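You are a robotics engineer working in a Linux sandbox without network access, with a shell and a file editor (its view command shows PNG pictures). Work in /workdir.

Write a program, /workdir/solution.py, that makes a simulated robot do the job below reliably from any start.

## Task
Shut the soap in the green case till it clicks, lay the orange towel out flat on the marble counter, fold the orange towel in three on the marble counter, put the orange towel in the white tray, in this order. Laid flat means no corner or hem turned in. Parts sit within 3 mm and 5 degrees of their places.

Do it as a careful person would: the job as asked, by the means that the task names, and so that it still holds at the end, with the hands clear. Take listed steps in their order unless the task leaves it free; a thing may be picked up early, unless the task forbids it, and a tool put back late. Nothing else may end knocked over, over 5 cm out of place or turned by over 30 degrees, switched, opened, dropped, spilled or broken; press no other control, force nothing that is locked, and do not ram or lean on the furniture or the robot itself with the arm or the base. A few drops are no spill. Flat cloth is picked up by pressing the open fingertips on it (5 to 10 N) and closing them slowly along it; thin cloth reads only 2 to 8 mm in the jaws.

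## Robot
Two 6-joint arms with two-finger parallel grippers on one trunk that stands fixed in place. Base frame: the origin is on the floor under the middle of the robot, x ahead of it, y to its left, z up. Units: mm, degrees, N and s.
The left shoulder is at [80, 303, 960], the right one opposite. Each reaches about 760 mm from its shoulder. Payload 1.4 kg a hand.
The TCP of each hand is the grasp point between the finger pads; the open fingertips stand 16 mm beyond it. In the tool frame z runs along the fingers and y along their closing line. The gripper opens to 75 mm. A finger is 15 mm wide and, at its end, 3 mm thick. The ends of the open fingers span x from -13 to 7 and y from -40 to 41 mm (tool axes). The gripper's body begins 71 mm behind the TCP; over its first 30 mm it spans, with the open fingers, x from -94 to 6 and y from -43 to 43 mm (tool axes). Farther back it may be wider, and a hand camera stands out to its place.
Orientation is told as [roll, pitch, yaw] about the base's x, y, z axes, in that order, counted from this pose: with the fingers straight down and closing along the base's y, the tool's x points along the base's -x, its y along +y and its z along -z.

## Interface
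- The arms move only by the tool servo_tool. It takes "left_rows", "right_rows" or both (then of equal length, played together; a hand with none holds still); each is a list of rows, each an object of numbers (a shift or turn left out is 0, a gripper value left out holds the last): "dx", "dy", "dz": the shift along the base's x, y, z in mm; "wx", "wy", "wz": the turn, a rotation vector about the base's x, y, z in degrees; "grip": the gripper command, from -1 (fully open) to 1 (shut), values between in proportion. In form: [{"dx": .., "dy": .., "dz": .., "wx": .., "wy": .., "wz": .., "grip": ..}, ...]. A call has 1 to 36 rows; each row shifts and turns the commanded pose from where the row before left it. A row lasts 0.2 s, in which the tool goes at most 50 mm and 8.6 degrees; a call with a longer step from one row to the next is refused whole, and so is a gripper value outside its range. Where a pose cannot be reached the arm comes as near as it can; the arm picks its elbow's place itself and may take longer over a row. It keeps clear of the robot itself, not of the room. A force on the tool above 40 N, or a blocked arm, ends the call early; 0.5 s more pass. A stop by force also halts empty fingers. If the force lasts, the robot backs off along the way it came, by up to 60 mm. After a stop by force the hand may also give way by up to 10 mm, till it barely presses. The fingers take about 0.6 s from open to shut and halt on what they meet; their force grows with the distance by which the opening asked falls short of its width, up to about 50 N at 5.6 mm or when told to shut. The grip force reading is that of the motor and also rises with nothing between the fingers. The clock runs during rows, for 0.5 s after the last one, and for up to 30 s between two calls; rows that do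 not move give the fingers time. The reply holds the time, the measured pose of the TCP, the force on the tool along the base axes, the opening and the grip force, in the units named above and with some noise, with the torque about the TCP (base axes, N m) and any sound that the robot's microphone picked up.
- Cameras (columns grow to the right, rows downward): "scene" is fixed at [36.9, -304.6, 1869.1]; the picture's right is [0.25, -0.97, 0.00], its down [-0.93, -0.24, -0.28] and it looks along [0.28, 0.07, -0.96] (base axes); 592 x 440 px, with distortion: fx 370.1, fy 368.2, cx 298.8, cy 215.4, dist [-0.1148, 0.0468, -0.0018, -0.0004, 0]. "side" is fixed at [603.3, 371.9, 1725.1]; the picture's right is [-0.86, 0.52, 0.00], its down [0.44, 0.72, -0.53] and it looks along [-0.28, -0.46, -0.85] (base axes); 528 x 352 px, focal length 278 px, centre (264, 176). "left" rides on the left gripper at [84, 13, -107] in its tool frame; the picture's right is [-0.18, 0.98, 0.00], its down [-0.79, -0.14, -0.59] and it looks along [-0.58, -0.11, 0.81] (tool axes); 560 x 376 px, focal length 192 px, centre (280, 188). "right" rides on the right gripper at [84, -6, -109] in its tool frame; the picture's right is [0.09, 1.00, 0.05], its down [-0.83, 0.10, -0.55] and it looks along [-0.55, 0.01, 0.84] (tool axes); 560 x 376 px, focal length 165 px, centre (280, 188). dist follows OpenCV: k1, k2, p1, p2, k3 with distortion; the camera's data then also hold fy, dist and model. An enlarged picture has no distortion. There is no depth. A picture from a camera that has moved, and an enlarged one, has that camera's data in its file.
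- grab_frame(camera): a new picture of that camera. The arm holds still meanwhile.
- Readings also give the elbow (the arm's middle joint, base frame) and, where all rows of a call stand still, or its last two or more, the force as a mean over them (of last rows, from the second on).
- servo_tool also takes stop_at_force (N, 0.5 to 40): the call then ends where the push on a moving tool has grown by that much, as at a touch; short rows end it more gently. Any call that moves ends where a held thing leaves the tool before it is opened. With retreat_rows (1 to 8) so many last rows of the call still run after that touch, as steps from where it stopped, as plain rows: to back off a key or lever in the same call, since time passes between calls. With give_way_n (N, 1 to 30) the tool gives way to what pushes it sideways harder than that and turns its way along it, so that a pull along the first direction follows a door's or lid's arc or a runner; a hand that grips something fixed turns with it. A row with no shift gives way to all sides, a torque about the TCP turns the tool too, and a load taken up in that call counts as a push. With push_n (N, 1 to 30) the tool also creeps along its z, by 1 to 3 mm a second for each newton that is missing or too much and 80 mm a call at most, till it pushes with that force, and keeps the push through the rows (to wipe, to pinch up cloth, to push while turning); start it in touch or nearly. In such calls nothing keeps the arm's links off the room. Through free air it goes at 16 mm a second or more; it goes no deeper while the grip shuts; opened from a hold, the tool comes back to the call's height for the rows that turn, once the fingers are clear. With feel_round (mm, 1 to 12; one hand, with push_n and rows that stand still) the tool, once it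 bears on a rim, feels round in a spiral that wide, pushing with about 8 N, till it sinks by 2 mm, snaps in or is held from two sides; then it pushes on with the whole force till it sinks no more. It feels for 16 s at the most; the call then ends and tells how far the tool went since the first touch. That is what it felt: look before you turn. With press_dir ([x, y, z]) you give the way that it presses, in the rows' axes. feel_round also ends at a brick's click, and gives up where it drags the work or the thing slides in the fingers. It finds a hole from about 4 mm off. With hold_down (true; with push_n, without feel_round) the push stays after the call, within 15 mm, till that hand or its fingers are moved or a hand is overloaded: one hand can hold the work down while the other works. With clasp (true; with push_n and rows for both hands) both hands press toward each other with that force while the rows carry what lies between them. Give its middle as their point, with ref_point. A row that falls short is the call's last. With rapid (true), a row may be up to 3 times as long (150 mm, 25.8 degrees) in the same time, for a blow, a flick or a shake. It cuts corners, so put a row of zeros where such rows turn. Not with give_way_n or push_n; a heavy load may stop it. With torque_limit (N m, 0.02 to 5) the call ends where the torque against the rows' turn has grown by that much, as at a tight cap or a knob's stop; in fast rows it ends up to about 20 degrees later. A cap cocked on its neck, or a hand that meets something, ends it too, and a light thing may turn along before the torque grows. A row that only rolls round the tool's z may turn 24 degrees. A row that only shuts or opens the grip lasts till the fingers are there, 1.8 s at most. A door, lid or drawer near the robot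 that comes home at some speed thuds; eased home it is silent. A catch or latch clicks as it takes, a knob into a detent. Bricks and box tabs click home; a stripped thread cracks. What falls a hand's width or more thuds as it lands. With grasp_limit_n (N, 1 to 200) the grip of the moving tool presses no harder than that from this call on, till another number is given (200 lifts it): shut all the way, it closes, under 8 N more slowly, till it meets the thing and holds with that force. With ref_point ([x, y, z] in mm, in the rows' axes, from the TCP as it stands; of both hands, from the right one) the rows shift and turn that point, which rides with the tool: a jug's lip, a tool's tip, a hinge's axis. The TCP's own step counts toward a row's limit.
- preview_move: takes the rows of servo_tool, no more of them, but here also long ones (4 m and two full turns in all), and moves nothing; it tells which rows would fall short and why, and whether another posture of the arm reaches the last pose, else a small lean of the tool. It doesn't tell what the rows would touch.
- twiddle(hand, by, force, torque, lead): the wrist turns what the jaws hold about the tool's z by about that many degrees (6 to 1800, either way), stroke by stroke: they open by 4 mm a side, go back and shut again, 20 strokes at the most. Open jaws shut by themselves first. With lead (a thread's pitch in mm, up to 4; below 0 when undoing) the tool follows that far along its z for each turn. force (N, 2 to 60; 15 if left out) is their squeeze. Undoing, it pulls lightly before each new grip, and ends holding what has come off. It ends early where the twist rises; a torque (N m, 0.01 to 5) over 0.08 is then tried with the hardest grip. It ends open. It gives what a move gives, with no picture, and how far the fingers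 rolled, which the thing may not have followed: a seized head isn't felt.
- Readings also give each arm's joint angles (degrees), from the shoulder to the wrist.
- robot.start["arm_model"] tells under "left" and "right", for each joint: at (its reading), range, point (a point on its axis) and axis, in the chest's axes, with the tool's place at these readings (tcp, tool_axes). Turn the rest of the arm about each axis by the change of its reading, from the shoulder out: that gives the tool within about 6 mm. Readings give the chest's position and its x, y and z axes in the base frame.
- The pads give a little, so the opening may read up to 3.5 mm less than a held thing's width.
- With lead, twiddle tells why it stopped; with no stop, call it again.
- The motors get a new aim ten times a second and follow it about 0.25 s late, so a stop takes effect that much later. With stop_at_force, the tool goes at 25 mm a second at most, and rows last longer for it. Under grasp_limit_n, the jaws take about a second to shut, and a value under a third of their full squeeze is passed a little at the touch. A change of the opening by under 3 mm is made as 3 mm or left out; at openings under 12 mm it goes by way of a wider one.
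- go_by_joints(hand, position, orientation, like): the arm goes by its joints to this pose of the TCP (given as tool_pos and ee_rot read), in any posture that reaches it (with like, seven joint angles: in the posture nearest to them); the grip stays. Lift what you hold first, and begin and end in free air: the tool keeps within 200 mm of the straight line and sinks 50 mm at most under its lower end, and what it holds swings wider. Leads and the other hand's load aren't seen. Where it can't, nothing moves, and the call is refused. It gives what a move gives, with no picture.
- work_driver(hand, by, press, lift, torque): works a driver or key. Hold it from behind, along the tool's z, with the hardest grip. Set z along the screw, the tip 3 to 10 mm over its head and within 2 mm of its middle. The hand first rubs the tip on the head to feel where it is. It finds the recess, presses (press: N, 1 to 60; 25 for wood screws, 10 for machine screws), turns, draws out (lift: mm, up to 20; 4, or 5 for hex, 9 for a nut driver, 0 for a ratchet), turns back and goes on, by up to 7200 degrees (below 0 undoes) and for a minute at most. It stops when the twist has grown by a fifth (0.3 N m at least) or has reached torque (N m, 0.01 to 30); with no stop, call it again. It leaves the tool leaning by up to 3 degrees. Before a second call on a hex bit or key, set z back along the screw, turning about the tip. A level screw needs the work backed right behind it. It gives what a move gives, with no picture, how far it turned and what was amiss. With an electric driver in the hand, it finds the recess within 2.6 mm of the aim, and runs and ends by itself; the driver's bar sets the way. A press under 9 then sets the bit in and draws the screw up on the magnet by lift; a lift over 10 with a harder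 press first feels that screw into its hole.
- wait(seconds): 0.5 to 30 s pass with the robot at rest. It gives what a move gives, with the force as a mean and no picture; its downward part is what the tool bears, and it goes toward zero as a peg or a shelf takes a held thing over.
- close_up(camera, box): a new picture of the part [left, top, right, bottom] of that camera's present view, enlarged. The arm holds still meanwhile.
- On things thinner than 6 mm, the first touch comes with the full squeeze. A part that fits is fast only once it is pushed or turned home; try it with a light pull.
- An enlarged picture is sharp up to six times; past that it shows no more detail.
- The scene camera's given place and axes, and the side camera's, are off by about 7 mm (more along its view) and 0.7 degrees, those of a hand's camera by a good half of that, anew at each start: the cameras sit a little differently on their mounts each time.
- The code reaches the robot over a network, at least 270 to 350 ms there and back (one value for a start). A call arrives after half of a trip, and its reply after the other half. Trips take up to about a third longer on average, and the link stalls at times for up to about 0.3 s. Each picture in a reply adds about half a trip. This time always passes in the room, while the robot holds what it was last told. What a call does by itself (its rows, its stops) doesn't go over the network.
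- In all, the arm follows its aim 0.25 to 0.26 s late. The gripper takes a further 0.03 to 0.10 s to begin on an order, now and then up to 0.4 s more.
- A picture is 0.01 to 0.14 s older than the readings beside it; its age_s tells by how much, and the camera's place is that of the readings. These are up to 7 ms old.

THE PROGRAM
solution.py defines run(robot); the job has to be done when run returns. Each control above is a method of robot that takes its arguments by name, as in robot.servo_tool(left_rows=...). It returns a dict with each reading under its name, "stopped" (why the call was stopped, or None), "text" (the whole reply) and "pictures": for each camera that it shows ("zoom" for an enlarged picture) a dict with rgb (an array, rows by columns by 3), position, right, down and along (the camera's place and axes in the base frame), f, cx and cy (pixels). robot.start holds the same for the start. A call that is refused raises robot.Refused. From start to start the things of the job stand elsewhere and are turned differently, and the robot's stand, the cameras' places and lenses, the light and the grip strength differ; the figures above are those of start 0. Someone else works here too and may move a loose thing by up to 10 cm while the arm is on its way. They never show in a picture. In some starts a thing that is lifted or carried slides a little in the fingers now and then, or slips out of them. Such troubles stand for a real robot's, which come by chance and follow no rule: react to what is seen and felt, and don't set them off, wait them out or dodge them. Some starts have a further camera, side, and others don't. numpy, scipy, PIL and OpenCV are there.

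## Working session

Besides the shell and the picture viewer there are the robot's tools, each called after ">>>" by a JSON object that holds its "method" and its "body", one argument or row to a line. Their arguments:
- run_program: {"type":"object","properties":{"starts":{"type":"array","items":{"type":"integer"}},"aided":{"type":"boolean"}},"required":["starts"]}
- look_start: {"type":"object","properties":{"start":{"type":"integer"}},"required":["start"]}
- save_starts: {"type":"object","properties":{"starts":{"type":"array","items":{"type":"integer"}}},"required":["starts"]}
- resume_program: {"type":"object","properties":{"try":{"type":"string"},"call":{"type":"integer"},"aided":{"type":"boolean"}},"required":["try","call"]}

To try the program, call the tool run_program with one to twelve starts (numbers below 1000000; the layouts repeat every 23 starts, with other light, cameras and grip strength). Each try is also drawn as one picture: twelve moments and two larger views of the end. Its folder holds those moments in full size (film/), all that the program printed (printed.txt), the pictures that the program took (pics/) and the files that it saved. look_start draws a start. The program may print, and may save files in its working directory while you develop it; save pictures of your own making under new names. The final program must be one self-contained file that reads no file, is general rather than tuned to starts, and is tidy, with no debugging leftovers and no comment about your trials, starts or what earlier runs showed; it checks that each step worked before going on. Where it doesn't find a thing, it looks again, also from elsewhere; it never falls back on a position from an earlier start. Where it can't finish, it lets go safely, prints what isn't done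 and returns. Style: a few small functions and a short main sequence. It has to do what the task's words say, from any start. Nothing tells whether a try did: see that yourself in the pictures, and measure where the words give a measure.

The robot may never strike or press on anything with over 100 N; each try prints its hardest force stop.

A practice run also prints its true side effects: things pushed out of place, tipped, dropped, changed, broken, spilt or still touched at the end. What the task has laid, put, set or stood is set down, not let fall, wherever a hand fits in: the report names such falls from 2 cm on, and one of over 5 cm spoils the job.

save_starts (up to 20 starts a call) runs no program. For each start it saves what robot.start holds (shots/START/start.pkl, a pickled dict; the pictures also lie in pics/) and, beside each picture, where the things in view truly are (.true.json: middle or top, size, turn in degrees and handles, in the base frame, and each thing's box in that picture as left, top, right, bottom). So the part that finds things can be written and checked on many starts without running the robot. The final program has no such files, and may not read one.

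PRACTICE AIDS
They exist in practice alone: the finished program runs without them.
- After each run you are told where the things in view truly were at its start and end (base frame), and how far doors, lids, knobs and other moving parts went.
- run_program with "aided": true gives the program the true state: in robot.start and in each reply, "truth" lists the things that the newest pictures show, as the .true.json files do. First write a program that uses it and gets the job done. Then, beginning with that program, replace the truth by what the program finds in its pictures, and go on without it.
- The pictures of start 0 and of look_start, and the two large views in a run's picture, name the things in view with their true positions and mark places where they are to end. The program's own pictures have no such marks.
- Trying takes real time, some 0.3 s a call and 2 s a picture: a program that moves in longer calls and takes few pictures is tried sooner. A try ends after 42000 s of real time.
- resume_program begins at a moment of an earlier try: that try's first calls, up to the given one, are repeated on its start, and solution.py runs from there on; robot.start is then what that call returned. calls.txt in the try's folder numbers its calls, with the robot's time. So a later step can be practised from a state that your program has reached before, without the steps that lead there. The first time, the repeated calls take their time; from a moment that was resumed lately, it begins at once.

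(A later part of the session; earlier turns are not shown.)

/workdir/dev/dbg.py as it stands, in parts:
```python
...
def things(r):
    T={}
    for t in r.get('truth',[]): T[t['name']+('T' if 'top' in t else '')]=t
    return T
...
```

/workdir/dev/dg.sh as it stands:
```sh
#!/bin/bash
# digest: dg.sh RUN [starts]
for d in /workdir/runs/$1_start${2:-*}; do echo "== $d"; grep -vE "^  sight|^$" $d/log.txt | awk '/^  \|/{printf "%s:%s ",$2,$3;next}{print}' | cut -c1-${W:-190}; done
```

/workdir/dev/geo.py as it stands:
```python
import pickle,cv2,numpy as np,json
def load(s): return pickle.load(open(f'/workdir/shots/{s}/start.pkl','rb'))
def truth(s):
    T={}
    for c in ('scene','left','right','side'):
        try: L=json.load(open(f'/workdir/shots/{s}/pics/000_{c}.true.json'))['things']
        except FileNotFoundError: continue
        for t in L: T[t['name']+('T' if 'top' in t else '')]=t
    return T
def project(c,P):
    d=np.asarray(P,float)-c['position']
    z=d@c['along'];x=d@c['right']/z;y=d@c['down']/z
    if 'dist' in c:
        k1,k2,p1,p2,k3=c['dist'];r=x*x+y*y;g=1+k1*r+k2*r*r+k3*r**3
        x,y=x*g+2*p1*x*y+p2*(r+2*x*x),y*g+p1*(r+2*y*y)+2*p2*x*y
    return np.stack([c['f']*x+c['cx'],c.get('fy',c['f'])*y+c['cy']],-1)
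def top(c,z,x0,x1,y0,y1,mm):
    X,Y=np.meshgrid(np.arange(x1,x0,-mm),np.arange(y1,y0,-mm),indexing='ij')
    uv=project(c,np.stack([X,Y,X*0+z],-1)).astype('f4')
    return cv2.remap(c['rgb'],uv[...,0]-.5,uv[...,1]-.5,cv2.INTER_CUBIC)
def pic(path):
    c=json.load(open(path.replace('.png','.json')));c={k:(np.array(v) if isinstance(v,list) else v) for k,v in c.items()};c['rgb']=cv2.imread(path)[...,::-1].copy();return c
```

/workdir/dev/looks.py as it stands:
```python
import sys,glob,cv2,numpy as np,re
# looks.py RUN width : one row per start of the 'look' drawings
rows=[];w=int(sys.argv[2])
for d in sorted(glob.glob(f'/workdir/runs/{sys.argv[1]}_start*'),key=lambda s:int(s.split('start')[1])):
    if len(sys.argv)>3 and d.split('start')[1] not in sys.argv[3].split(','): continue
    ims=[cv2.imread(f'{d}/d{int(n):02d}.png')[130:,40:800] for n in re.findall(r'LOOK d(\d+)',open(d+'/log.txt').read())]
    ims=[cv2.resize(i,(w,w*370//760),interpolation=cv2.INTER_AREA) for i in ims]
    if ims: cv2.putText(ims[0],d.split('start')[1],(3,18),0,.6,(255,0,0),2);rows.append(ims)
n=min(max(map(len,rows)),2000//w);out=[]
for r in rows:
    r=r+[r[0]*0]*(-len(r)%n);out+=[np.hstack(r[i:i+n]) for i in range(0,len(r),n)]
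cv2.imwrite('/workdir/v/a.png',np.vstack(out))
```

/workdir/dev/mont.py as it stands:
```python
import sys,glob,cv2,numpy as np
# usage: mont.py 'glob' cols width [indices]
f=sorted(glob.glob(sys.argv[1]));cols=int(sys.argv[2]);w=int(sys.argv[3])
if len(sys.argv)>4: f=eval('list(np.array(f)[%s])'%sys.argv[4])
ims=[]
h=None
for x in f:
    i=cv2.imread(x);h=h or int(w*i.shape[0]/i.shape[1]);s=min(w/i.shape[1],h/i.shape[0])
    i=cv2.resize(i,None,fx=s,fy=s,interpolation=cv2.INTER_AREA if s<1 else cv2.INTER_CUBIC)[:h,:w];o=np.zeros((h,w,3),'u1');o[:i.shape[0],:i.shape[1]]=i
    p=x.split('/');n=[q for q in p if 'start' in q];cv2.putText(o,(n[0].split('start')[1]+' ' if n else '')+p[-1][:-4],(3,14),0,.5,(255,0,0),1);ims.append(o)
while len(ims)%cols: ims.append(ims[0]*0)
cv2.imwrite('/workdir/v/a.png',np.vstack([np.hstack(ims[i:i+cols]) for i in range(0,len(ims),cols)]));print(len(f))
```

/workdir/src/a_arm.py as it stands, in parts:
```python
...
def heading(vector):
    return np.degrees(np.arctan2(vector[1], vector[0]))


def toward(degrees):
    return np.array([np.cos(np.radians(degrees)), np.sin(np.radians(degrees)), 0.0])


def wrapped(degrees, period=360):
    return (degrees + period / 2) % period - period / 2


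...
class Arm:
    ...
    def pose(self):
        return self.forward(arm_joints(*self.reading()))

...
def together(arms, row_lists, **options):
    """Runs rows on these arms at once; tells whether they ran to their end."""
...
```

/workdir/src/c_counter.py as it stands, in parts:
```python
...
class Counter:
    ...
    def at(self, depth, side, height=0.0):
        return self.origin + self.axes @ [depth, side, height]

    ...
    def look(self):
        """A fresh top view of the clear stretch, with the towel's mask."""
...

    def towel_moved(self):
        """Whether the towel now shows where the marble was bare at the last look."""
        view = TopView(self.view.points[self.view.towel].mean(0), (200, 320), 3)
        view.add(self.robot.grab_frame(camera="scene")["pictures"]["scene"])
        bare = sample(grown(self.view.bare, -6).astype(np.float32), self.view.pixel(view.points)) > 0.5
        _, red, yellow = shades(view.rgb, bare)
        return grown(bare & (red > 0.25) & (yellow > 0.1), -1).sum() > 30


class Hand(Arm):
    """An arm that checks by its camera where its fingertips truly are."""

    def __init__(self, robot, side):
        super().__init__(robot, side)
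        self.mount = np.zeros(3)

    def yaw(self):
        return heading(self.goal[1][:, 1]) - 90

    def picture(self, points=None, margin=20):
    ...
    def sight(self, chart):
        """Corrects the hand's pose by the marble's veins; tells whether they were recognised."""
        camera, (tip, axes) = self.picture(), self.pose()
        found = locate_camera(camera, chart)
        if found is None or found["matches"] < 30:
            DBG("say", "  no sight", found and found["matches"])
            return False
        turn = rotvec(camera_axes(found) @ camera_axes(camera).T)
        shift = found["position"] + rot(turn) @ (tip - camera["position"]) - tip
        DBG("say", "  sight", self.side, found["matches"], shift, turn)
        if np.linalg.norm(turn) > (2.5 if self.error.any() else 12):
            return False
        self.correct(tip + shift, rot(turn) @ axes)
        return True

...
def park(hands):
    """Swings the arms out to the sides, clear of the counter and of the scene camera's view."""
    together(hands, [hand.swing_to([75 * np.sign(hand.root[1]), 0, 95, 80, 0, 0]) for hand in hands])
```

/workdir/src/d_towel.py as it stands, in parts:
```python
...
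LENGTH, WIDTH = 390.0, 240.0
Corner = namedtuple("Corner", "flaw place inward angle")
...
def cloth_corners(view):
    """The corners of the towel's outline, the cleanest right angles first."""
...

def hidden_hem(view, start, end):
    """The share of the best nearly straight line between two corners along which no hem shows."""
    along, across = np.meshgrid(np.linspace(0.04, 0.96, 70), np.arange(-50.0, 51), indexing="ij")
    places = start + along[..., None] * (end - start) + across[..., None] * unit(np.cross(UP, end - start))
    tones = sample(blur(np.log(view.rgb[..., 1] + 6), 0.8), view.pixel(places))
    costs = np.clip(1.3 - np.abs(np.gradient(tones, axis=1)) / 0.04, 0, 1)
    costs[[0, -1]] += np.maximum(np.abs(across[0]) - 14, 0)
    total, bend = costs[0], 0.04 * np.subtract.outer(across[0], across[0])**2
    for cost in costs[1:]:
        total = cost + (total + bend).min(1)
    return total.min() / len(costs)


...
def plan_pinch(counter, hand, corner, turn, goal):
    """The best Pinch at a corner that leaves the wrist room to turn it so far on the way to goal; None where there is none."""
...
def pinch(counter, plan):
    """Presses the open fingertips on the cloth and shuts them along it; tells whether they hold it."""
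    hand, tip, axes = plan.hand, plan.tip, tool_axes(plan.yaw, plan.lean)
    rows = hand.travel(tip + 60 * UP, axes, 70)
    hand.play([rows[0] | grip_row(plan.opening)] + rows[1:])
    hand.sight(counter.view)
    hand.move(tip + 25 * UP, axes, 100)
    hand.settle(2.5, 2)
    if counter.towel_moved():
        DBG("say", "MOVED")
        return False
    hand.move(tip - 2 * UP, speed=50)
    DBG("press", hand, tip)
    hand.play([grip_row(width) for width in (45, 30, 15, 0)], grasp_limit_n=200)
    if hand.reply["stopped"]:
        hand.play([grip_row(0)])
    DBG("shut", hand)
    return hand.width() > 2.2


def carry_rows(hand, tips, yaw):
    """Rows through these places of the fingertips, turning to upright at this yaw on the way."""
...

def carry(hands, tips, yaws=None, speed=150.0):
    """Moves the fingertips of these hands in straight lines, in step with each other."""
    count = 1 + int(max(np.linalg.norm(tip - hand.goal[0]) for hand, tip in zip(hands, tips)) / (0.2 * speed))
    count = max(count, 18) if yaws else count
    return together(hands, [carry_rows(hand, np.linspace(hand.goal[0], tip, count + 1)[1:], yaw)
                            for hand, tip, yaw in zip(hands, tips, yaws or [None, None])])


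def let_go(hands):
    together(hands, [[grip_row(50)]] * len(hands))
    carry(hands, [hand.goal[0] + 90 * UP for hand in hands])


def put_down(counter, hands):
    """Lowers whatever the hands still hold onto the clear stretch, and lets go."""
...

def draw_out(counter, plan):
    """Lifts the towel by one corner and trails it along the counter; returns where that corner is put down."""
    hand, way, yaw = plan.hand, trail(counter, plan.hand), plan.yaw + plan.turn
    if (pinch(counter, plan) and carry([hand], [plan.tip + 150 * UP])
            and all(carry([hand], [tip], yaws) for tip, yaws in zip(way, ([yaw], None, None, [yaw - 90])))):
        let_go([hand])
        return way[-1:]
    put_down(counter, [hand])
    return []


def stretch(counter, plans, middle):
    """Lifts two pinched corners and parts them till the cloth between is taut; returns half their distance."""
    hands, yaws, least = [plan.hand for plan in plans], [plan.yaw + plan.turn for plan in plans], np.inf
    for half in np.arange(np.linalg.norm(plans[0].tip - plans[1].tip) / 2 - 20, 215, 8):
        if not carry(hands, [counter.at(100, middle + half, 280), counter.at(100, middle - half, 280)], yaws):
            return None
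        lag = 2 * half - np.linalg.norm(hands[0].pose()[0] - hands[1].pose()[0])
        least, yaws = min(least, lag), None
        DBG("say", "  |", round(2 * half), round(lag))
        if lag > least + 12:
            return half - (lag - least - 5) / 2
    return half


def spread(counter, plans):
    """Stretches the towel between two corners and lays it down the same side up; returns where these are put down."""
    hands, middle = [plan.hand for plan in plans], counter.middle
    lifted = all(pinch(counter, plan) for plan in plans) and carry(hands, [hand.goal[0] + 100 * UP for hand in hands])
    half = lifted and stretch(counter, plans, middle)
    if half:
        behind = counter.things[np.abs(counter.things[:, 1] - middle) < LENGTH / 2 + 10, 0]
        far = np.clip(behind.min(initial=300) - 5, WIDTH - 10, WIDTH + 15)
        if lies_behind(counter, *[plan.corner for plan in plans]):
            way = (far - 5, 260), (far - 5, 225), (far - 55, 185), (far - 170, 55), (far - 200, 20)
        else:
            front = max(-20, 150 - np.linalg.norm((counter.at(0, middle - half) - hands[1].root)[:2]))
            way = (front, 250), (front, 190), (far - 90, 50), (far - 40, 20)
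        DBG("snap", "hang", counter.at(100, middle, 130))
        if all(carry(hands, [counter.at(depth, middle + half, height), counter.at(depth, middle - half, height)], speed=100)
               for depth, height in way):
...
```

```bash
cd /workdir; dev/dg.sh 027; python dev/looks.py 027 380 5,12
```

```text
== /workdir/runs/027_start12
True [0.6 5.3 8.7]
True [ 0.  -3.  -2.8]
LOOK d1 32289 0.33 812.0 [[128, -290, -6], [220, -406, -6], [289, -447, -1], [10, -433, -5]]
  pinch right at [  47. -422.] yaw 7 lean 0 err [ 3.  -2.1  7.4] 6.5 c3 38 w 4.0
LOOK d3 34706 0.36 792.0 [[61, -69, -6], [182, -269, 16], [74, -196, -6], [56, 74, -1]]
  pair [375.  50.]
  pinch right at [ 143. -267.] yaw 83 lean 0 err [ 0.3  1.4 12. ] 7.6 c1 40 w 5.0
LOOK d5 50328 0.52 790.0 [[90, -192, -6], [83, 106, 13], [95, 41, -6], [187, -255, 2]]
  pinch right at [ 151. -238.] yaw 65 lean 0 err [ 0.8 -0.9  7.9] 5.4 c3 40 stopped: stopped in row 3 (right hand): the held thing left the tool; the commanded  []
w 7.4
LOOK d7 54625 0.56 789.0 [[104, -8, -6], [123, -313, 5], [110, -159, -6], [57, 64, -6]]
  pair [387.  73.]
  pinch right at [ 106. -279.] yaw 108 lean 0 err [2.5 0.6 7.2] 6.8 c1 38 w 4.0
LOOK d9 42226 0.44 797.0 [[59, -251, 1], [75, 90, 17], [77, -110, -6], [94, -240, -6]]
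== /workdir/runs/027_start2
True [-8.3  3.1  2.9]
True [-2.9 -4.4 -2.9]
LOOK d1 35109 0.36 821.0 [[131, -206, 2], [247, -298, 2], [328, -314, 7], [43, -378, 2]]
  no sight 29
MOVED
LOOK d2 35108 0.36 821.0 [[131, -206, 2], [247, -298, 2], [328, -314, 7], [43, -379, 3]]
  no sight 25
MOVED
LOOK d3 35108 0.36 821.0 [[131, -206, 2], [247, -298, 2], [328, -314, 7], [43, -379, 3]]
  no sight 27
MOVED
LOOK d4 35112 0.36 821.0 [[131, -206, 2], [247, -298, 2], [328, -314, 7], [43, -379, 3]]
  no sight 27
MOVED
LOOK d5 35112 0.36 821.0 [[131, -206, 2], [247, -298, 2], [328, -314, 7], [43, -379, 3]]
== /workdir/runs/027_start5
True [-4.2  1.2  1.3]
True [ 0.3 -1.2 -3.5]
LOOK d1 32405 0.33 820.0 [[80, -317, 4], [222, -371, 4], [294, -335, 9], [67, -484, 7]]
  pinch right at [  75. -379.] yaw -77 lean 0 err [-0.5 -0.2 12.2] 12.8 c0 62 w 7.8
LOOK d3 24898 0.26 823.0 [[53, -80, 4], [80, -193, 23], [131, -217, 4], [133, -157, 26]]
  pinch right at [  59. -144.] yaw -9 lean 0 err [ 2.7  0.7 11.7] 9.9 c1 54 w 6.3
LOOK d5 30686 0.31 822.0 [[-37, -41, -14], [65, -33, 47], [77, -107, 36], [191, -5, 4]]
  pinch right at [159. -48.] yaw 121 lean 0 err [ 2.9  2.9 10.3] 5.6 c3 54 w 2.2
LOOK d7 31703 0.33 822.0 [[-37, -40, -16], [87, -16, 51], [84, -101, 36], [192, 8, 4]]
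  pinch right at [160. -37.] yaw 123 lean 0 err [3.6 2.1 9.2] 5.7 c3 56 w 4.4
LOOK d9 34873 0.36 803.0 [[190, -215, 4], [27, 3, 4], [60, -224, 32], [94, -295, 4]]
```

View /workdir/v/a.png

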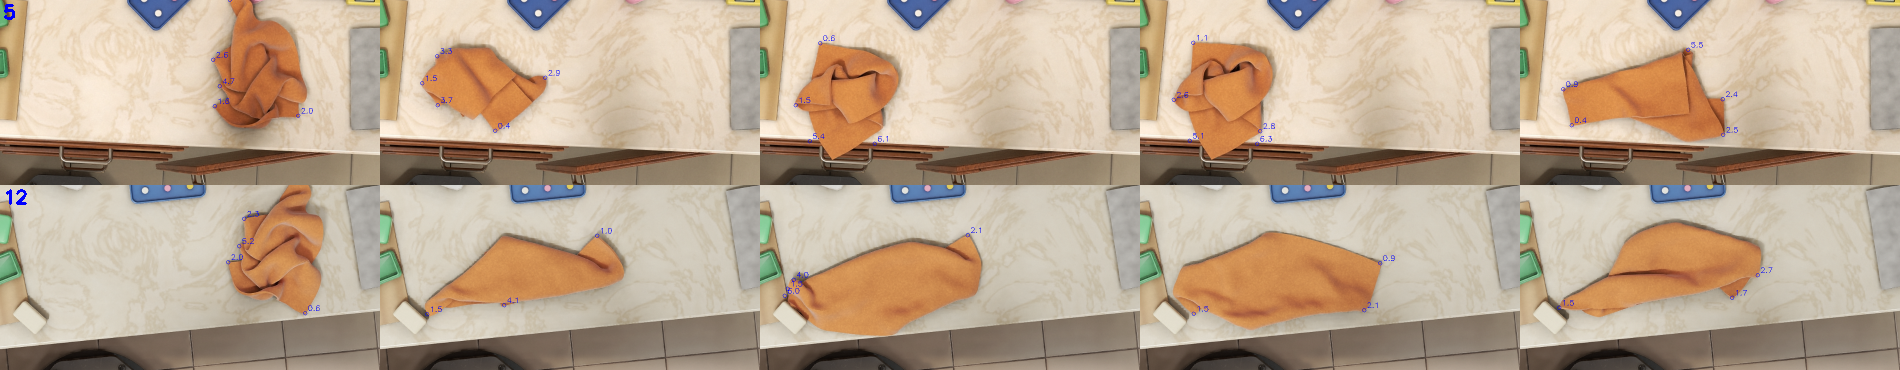

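```bash
cd /workdir; ls runs/027_start5/film; awk '{printf "%s:%s:%s ",$1,$2,substr($4,1,2)}' runs/027_start5/calls.txt; python dev/mont.py 'runs/027_start5/film/*' 4 480 '[2,3,4,5,6,9,10,11]'
```

```text
00_0s.png
01_19s.png
02_36s.png
03_49s.png
04_67s.png
05_86s.png
06_99s.png
07_113s.png
08_134s.png
09_155s.png
10_182s.png
11_203s.png
1:4.1:se 2:4.4:gr 3:5.2:cl 4:5.7:cl 5:6.2:cl 6:12.1:se 7:12.4:cl 8:12.9:gr 9:18.6:se 10:22.6:se 11:22.9:cl 12:23.4:gr 13:27.4:se 14:28.4:se 15:28.7:cl 16:29.2:cl 17:29.7:cl 18:30.5:gr 19:34.1:se 20:34.4:gr 21:35.9:se 22:36.2:gr 23:37.8:se 24:38.1:cl 25:41.1:se 26:43.1:se 27:47.5:se 28:49.3:se 29:53.1:se 30:57.6:se 31:58.8:se 32:60.4:se 33:65.3:se 34:65.6:cl 35:66.1:cl 36:66.6:cl 37:67.3:gr 38:72.2:se 39:72.5:gr 40:74.0:se 41:75.2:se 42:76.7:se 43:77.0:gr 44:78.5:se 45:78.8:cl 46:86.2:se 47:88.2:se 48:93.2:se 49:95.0:se 50:99.0:se 51:103.4:se 52:104.8:se 53:106.5:se 54:111.3:se 55:111.6:cl 56:112.1:cl 57:112.5:cl 58:113.4:gr 59:121.8:se 60:123.4:se 61:123.7:gr 62:125.3:se 63:126.5:se 64:126.8:gr 65:128.4:se 66:128.7:cl 67:131.1:se 68:132.5:se 69:134.1:se 70:142.1:se 71:143.3:se 72:144.3:se 73:144.7:cl 74:145.2:cl 75:145.6:cl 76:146.4:gr 77:154.8:se 78:156.8:se 79:157.1:gr 80:158.7:se 81:159.9:se 82:161.1:se 83:161.4:gr 84:163.0:se 85:163.3:cl 86:171.7:se 87:173.7:se 88:181.7:se 89:182.9:se 90:184.9:se 91:188.7:se 92:193.1:se 93:194.3:se 94:195.9:se 95:200.7:se 96:201.1:cl 97:201.5:cl 98:202.0:cl 99:202.8:gr 8
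```

View /workdir/v/a.png

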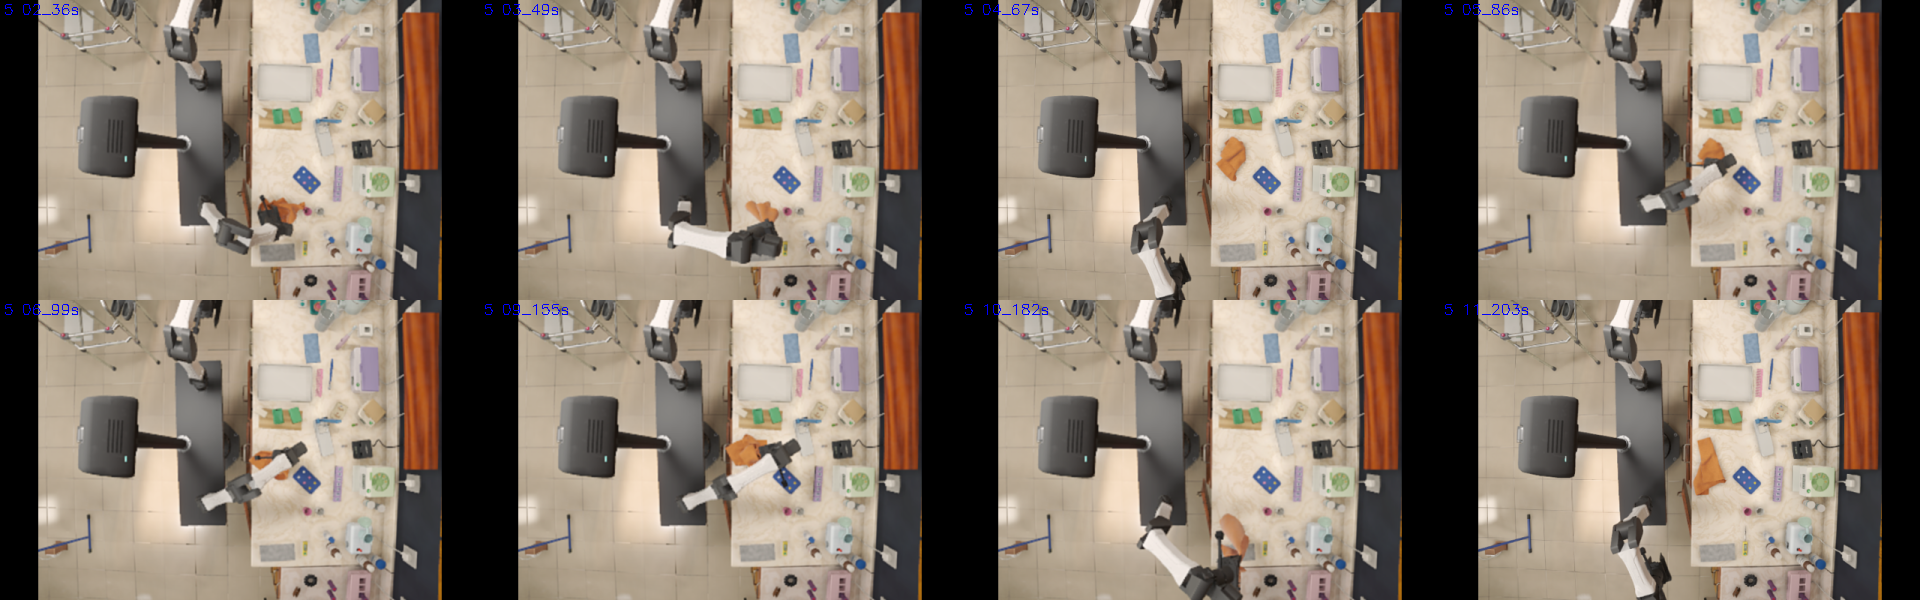

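```bash
cd /workdir; python - <<'E'
s=open('src/c_counter.py').read()
a=s.index('\n    def towel_moved');b=s.index('\n\nclass Hand')
s=s[:a]+s[b:]
s=s.replace('found["matches"] < 30','found["matches"] < 50')
open('src/c_counter.py','w').write(s)
s=open('src/d_towel.py').read()
s=s.replace('''    if counter.towel_moved():
        DBG("say", "MOVED")
        return False
''','')
s=s.replace('''def hidden_hem(''','''def towel_end(view, direction):
    """The end of the towel that lies farthest in this direction, as a Corner."""
    points = view.points[view.towel]
    place = points[np.argmax(points @ direction)]
    near = points[np.linalg.norm(points - place, axis=1) < 55]
    return Corner(1.5, place, heading(near.mean(0) - place), 360 * len(near) * view.step**2 / (np.pi * 55**2))


def hidden_hem(''')
a=s.index('def carry(');b=s.index('def let_go(')
s=s[:a]+'''def carry(hands, *stations, yaws=None, speed=150.0):
    """Moves the fingertips of these hands in step through stations, each of which has a place for every hand."""
    rows = [[] for _ in hands]
    for tips in stations:
        count = 1 + int(max(np.linalg.norm(tip - hand.goal[0]) for hand, tip in zip(hands, tips)) / (0.2 * speed))
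        for hand, tip, yaw, own in zip(hands, tips, yaws or [None, None], rows):
            own += carry_rows(hand, np.linspace(hand.goal[0], tip, max(count, 18 if yaws else 1) + 1)[1:], yaw)
    return together(hands, rows)


'''+s[b:]
a=s.index('def draw_out(')
s=s[:a]+'''def draw_out(counter, plan):
    """Lifts the towel by one corner and trails it along the counter; returns where that corner is put down."""
    hand, way, yaw = plan.hand, trail(counter, plan.hand), plan.yaw + plan.turn
    if pinch(counter, plan) and carry([hand], [plan.tip + 150 * UP]) and carry([hand], way[:1], yaws=[yaw]):
        DBG("snap", "hang", way[0] - 220 * UP)
        if carry([hand], way[1:2], way[2:3], speed=240) and carry([hand], way[3:], yaws=[yaw - 90]):
            let_go([hand])
            return way[-1:]
    put_down(counter, [hand])
    return []


def stretch(counter, plans):
    """Lifts two pinched corners and parts them till the cloth between is taut; returns half their distance."""
    hands, yaws, least = [plan.hand for plan in plans], [plan.yaw + plan.turn for plan in plans], np.inf
    for half in np.arange(np.linalg.norm(plans[0].tip - plans[1].tip) / 2 - 20, 225, 8):
        if not carry(hands, [counter.at(100, counter.middle + side, 280) for side in (half, -half)], yaws=yaws):
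            return None
        lag = 2 * half - np.linalg.norm(hands[0].pose()[0] - hands[1].pose()[0])
        least, yaws = min(least, lag), None
        DBG("say", "  |", round(2 * half), round(lag))
        if lag > least + 12:
            return half - (lag - least - 5) / 2
    return half


def spread(counter, plans, toward_robot):
    """Stretches the towel between two corners and lays it down; returns where these are put down."""
    hands, middle = [plan.hand for plan in plans], counter.middle
    lifted = all(pinch(counter, plan) for plan in plans) and carry(hands, [hand.goal[0] + 100 * UP for hand in hands])
    half = lifted and stretch(counter, plans)
    if half:
        behind = counter.things[np.abs(counter.things[:, 1] - middle) < LENGTH / 2 + 10, 0]
        far = np.clip(behind.min(initial=300) - 5, WIDTH - 10, WIDTH + 15)
        if toward_robot:
            way = (far - 5, 260), (far - 5, 225), (far - 55, 185), (far - 170, 55), (far - 200, 20)
        else:
            front = max(-40, 150 - np.linalg.norm((counter.at(0, middle - half) - hands[1].root)[:2]))
            way = (front, 250), (front, 170), (far - 110, 50), (far - 40, 20)
        DBG("snap", "hang", counter.at(100, middle, 130))
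        stations = [[counter.at(depth, middle + side, height) for side in (half, -half)] for depth, height in way]
        if carry(hands, *stations[:2]) and carry(hands, *stations[2:], speed=200):
            DBG("snap", "laid", counter.at(100, middle, 0))
            let_go(hands)
            return stations[-1]
    put_down(counter, hands)
    return []


def lies_behind(left, right):
    """Whether the cloth runs away from the robot at the cleaner of these two corners."""
    return np.cross(right.place - left.place, toward(min(left, right, key=lambda corner: corner.flaw).inward))[2] > 0


def plan_pair(counter, hands, corners, inward):
    """Pinches for both hands at two corners that are to be turned till they point inward by this angle, or None."""
    plans = [plan_pinch(counter, hand, corner, wrapped(counter.yaw - sign * inward - corner.inward),
                        counter.at(100, counter.middle + sign * 165))
             for hand, corner, sign in zip(hands, corners, (1, -1))]
    return plans if all(plans) else None


def hem_pair(counter, hands, corners):
    """Pinches at the two ends of a long hem that lies free, or None."""
    options = []
    for left in corners:
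        for right in corners:
            way, flaws = right.place - left.place, sorted([left.flaw, right.flaw])
            if abs(np.linalg.norm(way) - LENGTH + 25) < 50 and way[1] < -150 and flaws[0] < 1.2 and flaws[1] < 1.6:
                hidden = hidden_hem(counter.view, left.place, right.place)
                DBG("say", "  pair", np.round([np.linalg.norm(way), 100 * hidden]))
                plans = hidden < 0.2 and plan_pair(counter, hands, (left, right), 45 if lies_behind(left, right) else 135)
                if plans:
                    options.append((sum(flaws) + 5 * hidden + 0.3 * (plans[0].flaw + plans[1].flaw), plans))
    return min(options, key=lambda option: option[0], default=(0, None))[1]


def lay_out(counter, hands):
    """Works at the towel until it lies flat."""
    held = []
    for _ in range(7):
        park(hands)
        corners = cloth_corners(counter.look())
        ends = [towel_end(counter.view, toward(counter.yaw + turn)) for turn in (90, -90)]
        for tip in held:
            for i in np.flatnonzero([np.linalg.norm(corner.place - tip) < 70 for corner in corners])[:1]:
                corners[i] = corners[i]._replace(flaw=min(corners[i].flaw, 1.5))
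        DBG("look", counter, corners)
        if counter.view.towel.sum() > 0.99 * LENGTH * WIDTH or _ == 6:
            return
        pair = hem_pair(counter, hands, corners)
        if pair and not (len(held) == 1 and DBG("variant")):
            held = spread(counter, pair, lies_behind(*[plan.corner for plan in pair]))
            continue
        pair = len(held) == 1 and np.linalg.norm(ends[0].place - ends[1].place) > 350 and plan_pair(counter, hands, ends, 90)
        if pair:
            held = spread(counter, pair, False)
            continue
        if len(held) == 1:
            corners.append(ends[1]._replace(flaw=0))
        plans = [plan_pinch(counter, hand, corner, wrapped(counter.yaw - corner.inward) + lap, trail(counter, hand)[0])
                 for hand in hands if trail(counter, hand) for corner in corners for lap in (-360, 0, 360)
                 if all(np.linalg.norm(corner.place - tip) > 70 for tip in held)]
        plan = min(filter(None, plans), key=lambda plan: plan.corner.flaw + 0.4 * plan.flaw)
        held = draw_out(counter, plan)
'''
s=s.replace('''        ends = [towel_end(counter.view, toward(counter.yaw + turn)) for turn in (90, -90)]
''','''        ends = [towel_end(counter.view, counter.at(100, counter.middle - 400))]
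        ends.append(towel_end(counter.view, ends[0].place))
''').replace('''def towel_end(view, direction):
    """The end of the towel that lies farthest in this direction, as a Corner."""''','''def towel_end(view, start):
    """The end of the towel that lies farthest from start, as a Corner."""''').replace("np.argmax(points @ direction)","np.argmax(np.linalg.norm(points - start, axis=1))")
open('src/d_towel.py','w').write(s)
E
python -c "
import sys; sys.path[:0]=['/workdir/dev']
from geo import *
print([s for s in range(40) if 'side' in load(s)['pictures']])"
```

```text
[0, 1, 2, 3, 4, 5, 6, 7, 8, 9, 10, 11, 12, 13, 14, 15, 16, 17, 18, 19, 20, 21, 22, 23, 24, 25, 26, 27, 28, 29, 30, 31, 32, 33, 34, 35, 36, 37, 38, 39]
```

>>> {"method": "run_program", "body": {
  "starts": [5,12,13],
  "aided": true
}}

```text
start 5: the program ran to its end; ended at 327 s after 170 calls; force stops 0; side effects: none; picture: runs/028_start5/film.png
truly, at the start (base frame, mm): green soap case middle [463.0, 137.0, 782.0], turned 6.0 degrees; small soap cake middle [373.0, 161.0, 783.0], turned -124.0 degrees; soap case lid middle [558.0, 140.0, 782.0], turned -164.0 degrees; orange towel middle [446.0, -393.0, 785.0], its own corners [[384.0, -315.0, 769.0], [524.0, -375.0, 769.0], [597.0, -343.0, 774.0], [364.0, -482.0, 772.0]], 33% lying open; marble counter top [483.0, 144.0, 766.0], turned -92.0 degrees; white tray top [509.0, 324.0, 770.0], turned -4.0 degrees; white tray middle [509.0, 324.0, 779.0], turned -4.0 degrees; tablet counting tray middle [615.0, -221.0, 771.0], turned -46.0 degrees; soap board middle [478.0, 122.0, 769.0], turned -5.0 degrees; tablet middle [632.0, -267.0, 773.0], turned 44.0 degrees; tablet middle [660.0, -239.0, 773.0], turned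 44.0 degrees; medicine cup middle [608.0, -392.0, 787.0], turned -2.0 degrees
truly, at the end (base frame, mm): green soap case middle [463.0, 137.0, 782.0], turned 6.0 degrees; small soap cake middle [373.0, 161.0, 783.0], turned -124.0 degrees; soap case lid middle [558.0, 140.0, 782.0], turned -164.0 degrees; orange towel middle [446.0, -161.0, 778.0], its own corners [[459.0, -184.0, 800.0], [302.0, -305.0, 769.0], [544.0, -323.0, 769.0], [505.0, 27.0, 769.0]], 52% lying open; marble counter top [483.0, 144.0, 766.0], turned -92.0 degrees; white tray top [509.0, 324.0, 770.0], turned -4.0 degrees; grey face flannel middle [442.0, -640.0, 772.0], its own corners [[544.0, -683.0, 769.0], [543.0, -682.0, 775.0], [345.0, -684.0, 775.0], [345.0, -688.0, 769.0]], 55% lying open
truly, parts that move: top hearing drawer slides from 0 (shut) to 380 (open) mm: 35.8 at the start, 35.8 to 35.8 on the way, 35.8 at the end; crusher lever turns from 0 (shut) to 80 (open) degrees: 80 at the start, 80 to 80 on the way, 80 at the end; thursday lid turns from 0 (shut) to 115 (open) degrees: -0 at the start, -0 to -0 on the way, -0 at the end; water thermometer power button slides from 0 (shut) to 3 (open) mm: -0 at the start, -0 to -0 on the way, -0 at the end; wednesday lid turns from 0 (shut) to 115 (open) degrees: -0 at the start, -0 to -0 on the way, -0 at the end
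[0.33, 0.3, 0.46, 0.59, 0.43, 0.5, 0.52]

start 12: the program ran to its end; ended at 261 s after 136 calls; force stops 0; side effects: none; picture: runs/028_start12/film.png
truly, at the start (base frame, mm): green soap case middle [498.0, 165.0, 771.0], turned 22.0 degrees; small soap cake middle [404.0, 101.0, 773.0], turned 138.0 degrees; soap case lid middle [584.0, 182.0, 772.0], turned -10.0 degrees; orange towel middle [536.0, -387.0, 775.0], its own corners [[513.0, -293.0, 759.0], [616.0, -400.0, 759.0], [688.0, -434.0, 764.0], [409.0, -447.0, 760.0]], 33% lying open; marble counter top [498.0, 184.0, 756.0], turned -84.0 degrees; white tray top [499.0, 364.0, 760.0], turned 7.0 degrees; white tray middle [499.0, 364.0, 769.0], turned 7.0 degrees; soap board middle [507.0, 176.0, 759.0], turned 11.0 degrees; tablet counting tray middle [681.0, -170.0, 761.0], turned -84.0 degrees
truly, at the end (base frame, mm): green soap case middle [498.0, 165.0, 771.0], turned 22.0 degrees; small soap cake middle [405.0, 99.0, 773.0], turned 138.0 degrees; soap case lid middle [584.0, 182.0, 772.0], turned -10.0 degrees; orange towel middle [491.0, -104.0, 760.0], its own corners [[590.0, 97.0, 760.0], [637.0, -283.0, 760.0], [400.0, -314.0, 759.0], [363.0, 59.0, 798.0]], 98% lying open; marble counter top [498.0, 184.0, 756.0], turned -84.0 degrees; white tray top [499.0, 364.0, 760.0], turned 7.0 degrees
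truly, parts that move: top hearing drawer slides from 0 (shut) to 380 (open) mm: 0 at the start, 0 to 0 on the way, 0 at the end; crusher lever turns from 0 (shut) to 80 (open) degrees: 80 at the start, 80 to 80 on the way, 80 at the end; sunday lid turns from 0 (shut) to 115 (open) degrees: -0 at the start, -0 to -0 on the way, -0 at the end; monday lid turns from 0 (shut) to 115 (open) degrees: -0 at the start, -0 to -0 on the way, -0 at the end; tuesday lid turns from 0 (shut) to 115 (open) degrees: -0 at the start, -0 to -0 on the way, -0 at the end; wednesday lid turns from 0 (shut) to 115 (open) degrees: -0 at the start, -0 to -0 on the way, -0 at the end; thursday lid turns from 0 (shut) to 115 (open) degrees: -0 at the start, -0 to -0 on the way, -0 at the end; main top cupboard door turns from 0 (shut) to 100 (open) degrees: 0 at the start, 0 to 0 on the way, 0 at the end
[0.33, 0.49, 0.89, 0.93, 0.98]

start 13: the program ran to its end; ended at 367 s after 186 calls; force stops 0; side effects: none; picture: runs/028_start13/film.png
truly, at the start (base frame, mm): green soap case middle [385.0, 215.0, 773.0], turned -7.0 degrees; small soap cake middle [307.0, 197.0, 775.0], turned -96.0 degrees; soap case lid middle [485.0, 198.0, 774.0], turned 173.0 degrees; orange towel middle [443.0, -338.0, 776.0], its own corners [[409.0, -248.0, 761.0], [522.0, -342.0, 761.0], [605.0, -348.0, 766.0], [321.0, -403.0, 762.0]], 33% lying open; marble counter top [415.0, 237.0, 758.0], turned -86.0 degrees; white tray top [417.0, 397.0, 762.0], turned 0.0 degrees; white tray middle [417.0, 397.0, 770.0], turned 0.0 degrees; tablet counting tray middle [574.0, -128.0, 763.0], turned -117.0 degrees; soap board middle [408.0, 211.0, 761.0], turned -5.0 degrees; medicine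 cup middle [595.0, -283.0, 778.0], turned 4.0 degrees; blue face flannel middle [564.0, 636.0, 763.0], its own corners [[539.0, 546.0, 761.0], [540.0, 547.0, 766.0], [516.0, 713.0, 766.0], [513.0, 712.0, 761.0]], 56% lying open; tablet crusher middle [586.0, 91.0, 791.0], turned -19.0 degrees; crusher lever middle [610.0, 161.0, 902.0], turned to 80.0 degrees (shut 0.0, open 80.0); comb middle [627.0, 414.0, 760.0], turned -90.0 degrees; medicine cup middle [665.0, -279.0, 778.0], turned 4.0 degrees; top tablet drawer middle [434.0, 453.0, 576.0], slid to 0.0 (shut 0.0, open 380.0)
truly, at the end (base frame, mm): green soap case middle [385.0, 215.0, 773.0], turned -7.0 degrees; small soap cake middle [307.0, 197.0, 775.0], turned -96.0 degrees; soap case lid middle [485.0, 199.0, 774.0], turned 173.0 degrees; orange towel middle [379.0, -75.0, 761.0], its own corners [[493.0, 125.0, 771.0], [513.0, -257.0, 767.0], [280.0, -275.0, 761.0], [267.0, 116.0, 761.0]], 93% lying open; marble counter top [415.0, 237.0, 758.0], turned -86.0 degrees; white tray top [417.0, 397.0, 762.0], turned 0.0 degrees; grey face flannel middle [455.0, -547.0, 763.0], its own corners [[561.0, -579.0, 761.0], [560.0, -578.0, 766.0], [363.0, -601.0, 766.0], [363.0, -604.0, 761.0]], 55% lying open; white tray middle [417.0, 397.0, 770.0], turned 0.0 degrees
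truly, parts that move: crusher lever turns from 0 (shut) to 80 (open) degrees: 80 at the start, 80 to 80 on the way, 80 at the end; top tablet drawer slides from 0 (shut) to 380 (open) mm: 0 at the start, 0 to 0 on the way, 0 at the end; top hearing drawer slides from 0 (shut) to 380 (open) mm: 25.4 at the start, 25.4 to 25.4 on the way, 25.4 at the end; sunday lid turns from 0 (shut) to 115 (open) degrees: -0 at the start, -0 to -0 on the way, -0 at the end; monday lid turns from 0 (shut) to 115 (open) degrees: -0 at the start, -0 to -0 on the way, -0 at the end; tuesday lid turns from 0 (shut) to 115 (open) degrees: -0 at the start, -0 to -0 on the way, -0 at the end; wednesday lid turns from 0 (shut) to 115 (open) degrees: -0 at the start, -0 to -0 on the way, -0 at the end; water thermometer power button slides from 0 (shut) to 3 (open) mm: -0 at the start, -0 to -0 on the way, -0 at the end
[0.33, 0.41, 0.54, 0.44, 0.43, 0.71, 0.93]
```

```bash
cd /workdir; dev/dg.sh 028 | grep -v "no sight"; python dev/looks.py 028 285
```

```text
== /workdir/runs/028_start12
True [0.3 5.9 9. ]
True [-0.3 -3.3 -2.6]
LOOK d1 32289 0.33 812.0 [[128, -290, -6], [220, -406, -6], [289, -447, -1], [10, -433, -5]]
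  pinch right at [  47. -422.] yaw 7 lean 0 err [-0.9  2.   7. ] 5.8 c3 38 w 5.8
LOOK d4 47460 0.49 801.0 [[9, -86, -6], [212, -210, 0], [37, -294, -5], [83, 79, 4]]
  pair [379.   4.]
  pair [382.   8.]
  pinch left at [112.  57.] yaw -41 lean 5 err [-1.5 -0.6  7.3] 6.4 c3 36 w 4.3
  pinch right at [  71. -274.] yaw 39 lean 0 err [-0.4 -0.2  7.1] 8.0 c2 39 w 6.0
294:0 310:0 326:2 342:7 358:19 LOOK d9 86849 0.89 784.0 [[250, 90, -6], [247, -304, 1], [9, -288, 1], [15, 72, 7]]
  pair [395.   1.]
  pair [361.   0.]
  pinch left at [221.  57.] yaw 29 lean 35 err [ 2.8 -2.2  9.5] 5.3 c0 45 w 4.6
  pinch right at [ 219. -272.] yaw -29 lean 20 err [2.7 1.3 7.4] 3.7 c1 43 w 5.4
289:-3 305:-3 321:-3 337:7 353:18 LOOK d14 91309 0.93 797.0 [[245, 96, -4], [260, -278, 3], [26, -301, -6], [22, 70, 32]]
  pair [374.   2.]
  pinch left at [221.  65.] yaw -30 lean 25 err [ 4.7 -3.6  7.2] 5.7 c0 39 w 6.2
  pinch right at [ 222. -245.] yaw -7 lean 20 err [ 4.  -0.3  7.8] 4.8 c1 51 w 3.6
270:0 286:3 302:6 318:18 LOOK d19 95395 0.98 798.0 [[242, 90, -5], [252, -292, -5], [14, -300, -6], [13, 74, 33]]
== /workdir/runs/028_start13
True [-4.7 -1.   7.5]
True [-5.4  1.1 -0.7]
LOOK d1 32079 0.33 812.0 [[109, -239, -3], [216, -340, -3], [299, -351, 0], [12, -388, -2]]
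  pinch right at [  64. -375.] yaw 10 lean 0 err [ 1.1 -0.8  3.3] 6.7 c3 54 w 7.0
LOOK d4 39982 0.41 807.0 [[33, -55, -3], [200, -208, 0], [52, -215, -3], [46, 110, 0]]
  pair [325.  15.]
  pair [393.  37.]
  pair [348.  18.]
  pair [404.  30.]
  pinch left at [100.  95.] yaw 71 lean 0 err [ 4.1 -1.8  5.7] 5.6 c3 55 w 8.6
  pinch right at [ 173. -226.] yaw -66 lean 0 err [ 1.6 -2.1  9.1] 8.2 c1 33 w 9.0
290:-2 306:0 322:-1 338:0 354:3 370:11 LOOK d9 53208 0.54 791.0 [[37, 94, -1], [183, -223, -3], [81, -219, -3], [165, 160, 2]]
  pair [385.  44.]
  pair [407.   6.]
  pinch left at [182. 141.] yaw -98 lean 0 err [ 0.3 -1.1  8.5] 3.9 c3 26 w 5.5
  pinch right at [ 127. -196.] yaw 32 lean 0 err [0.7 1.7 6.5] 8.1 c2 51 w 8.2
302:1 318:-1 334:3 350:15 LOOK d14 42313 0.44 785.0 [[175, 1, -3], [98, -228, -3], [-6, -261, -3], [18, 120, 11]]
  pair [315.  46.]
  pair [385.   4.]
  pinch left at [60. 95.] yaw -47 lean 0 err [-1.4  1.3  1.4] 5.0 c3 49 w 7.0
  pinch right at [  43. -232.] yaw 46 lean 0 err [-0.1  3.   5.8] 11.4 c1 56 w 7.4
287:1 303:2 319:2 335:9 351:22 LOOK d19 41308 0.43 789.0 [[166, 38, -3], [79, -212, 0], [-21, -241, -4], [17, 131, 11]]
  pair [333.  39.]
  pair [378.   4.]
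  pinch left at [ 52. 102.] yaw -65 lean 0 err [-0.2 -0.3 -0.5] 5.4 c3 46 w 8.2
  pinch right at [  28. -229.] yaw -70 lean 0 err [1.7 0.1 7.9] 16.2 c2 51 w 6.6
291:-2 307:-2 323:1 339:11 LOOK d24 70642 0.71 795.0 [[120, 146, -3], [200, -240, 6], [34, -246, -3], [-8, 131, 14]]
  pair [391.   0.]
  pair [411.  54.]
  pair [385.   1.]
  pinch left at [111. 109.] yaw 65 lean 0 err [-1.1  0.4  3.5] 7.8 c0 38 w 4.7
  pinch right at [ 186. -217.] yaw -23 lean 0 err [ 1.4 -2.1  4.6] 5.9 c1 27 w 5.1
295:-2 311:-2 327:-1 343:10 LOOK d29 89630 0.93 779.0 [[216, 127, 5], [212, -254, 1], [-20, -258, -3], [-9, 132, -3]]
== /workdir/runs/028_start5
True [-3.5  0.4  1.4]
True [ 0.1 -1.1 -3.7]
LOOK d1 32403 0.33 820.0 [[80, -317, 4], [222, -371, 4], [294, -335, 9], [67, -484, 7]]
  pinch right at [  75. -379.] yaw -77 lean 0 err [-0.5  0.  12. ] 12.7 c0 62 w 8.5
LOOK d4 28962 0.3 812.0 [[37, -53, 12], [136, -220, 26], [183, -243, 14], [164, -173, 40]]
  pinch right at [ 183. -227.] yaw 4 lean 0 err [1.3 0.1 8.1] 8.3 c2 16 stopped: stopped in row 3 (right hand): the held thing left the tool; the commanded  []
w 6.7
LOOK d7 43693 0.46 804.0 [[140, -390, 5], [179, -65, 4], [106, 16, 10], [91, -195, 4]]
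  pair [391.  60.]
  pinch left at [111. -12.] yaw -106 lean 0 err [-1.2 -0.   3. ] 4.4 c2 29 w 7.4
  pinch right at [ 121. -377.] yaw -67 lean 0 err [ 2.  -0.2  6.2] 10.0 c0 24 w 5.5
325:1 341:-2 357:-1 373:-3 389:0 405:2 421:6 437:12 LOOK d12 58421 0.59 798.0 [[227, -376, 21], [69, -41, 7], [225, 90, 32], [36, -228, 4]]
  pair [377.  58.]
  pair [378.   7.]
  pinch right at [  74. -246.] yaw 11 lean 0 err [2.1 1.  7.5] 9.6 c3 42 w 5.2
LOOK d15 42163 0.43 802.0 [[55, -185, 25], [93, -285, 4], [119, -313, 4], [92, 46, 4]]
  pinch left at [ 96. -10.] yaw 3 lean 0 err [3.7 0.4 9.7] 6.7 c3 57 w 8.9
  pinch right at [  87. -319.] yaw -68 lean 0 err [2.4 0.6 7.4] 9.0 c2 32 w 4.1
269:-2 285:-3 301:-3 317:4 333:12 LOOK d20 48754 0.5 799.0 [[137, -174, 25], [4, -304, 4], [242, -299, 4], [190, 40, 4]]
  pair [392.  31.]
  pair [346.   6.]
  pinch left at [190. -18.] yaw -2 lean 20 err [ 4.9 -4.  11. ] 6.7 c3 59 w 8.9
  pinch right at [ 205. -306.] yaw -23 lean 0 err [-0.3  1.8  7.1] 5.2 c2 38 w 4.4
248:-1 264:-1 280:-1 296:7 312:19 LOOK d25 51309 0.52 808.0 [[149, -183, 35], [-2, -310, 4], [240, -318, 4], [186, 29, 4]]
```

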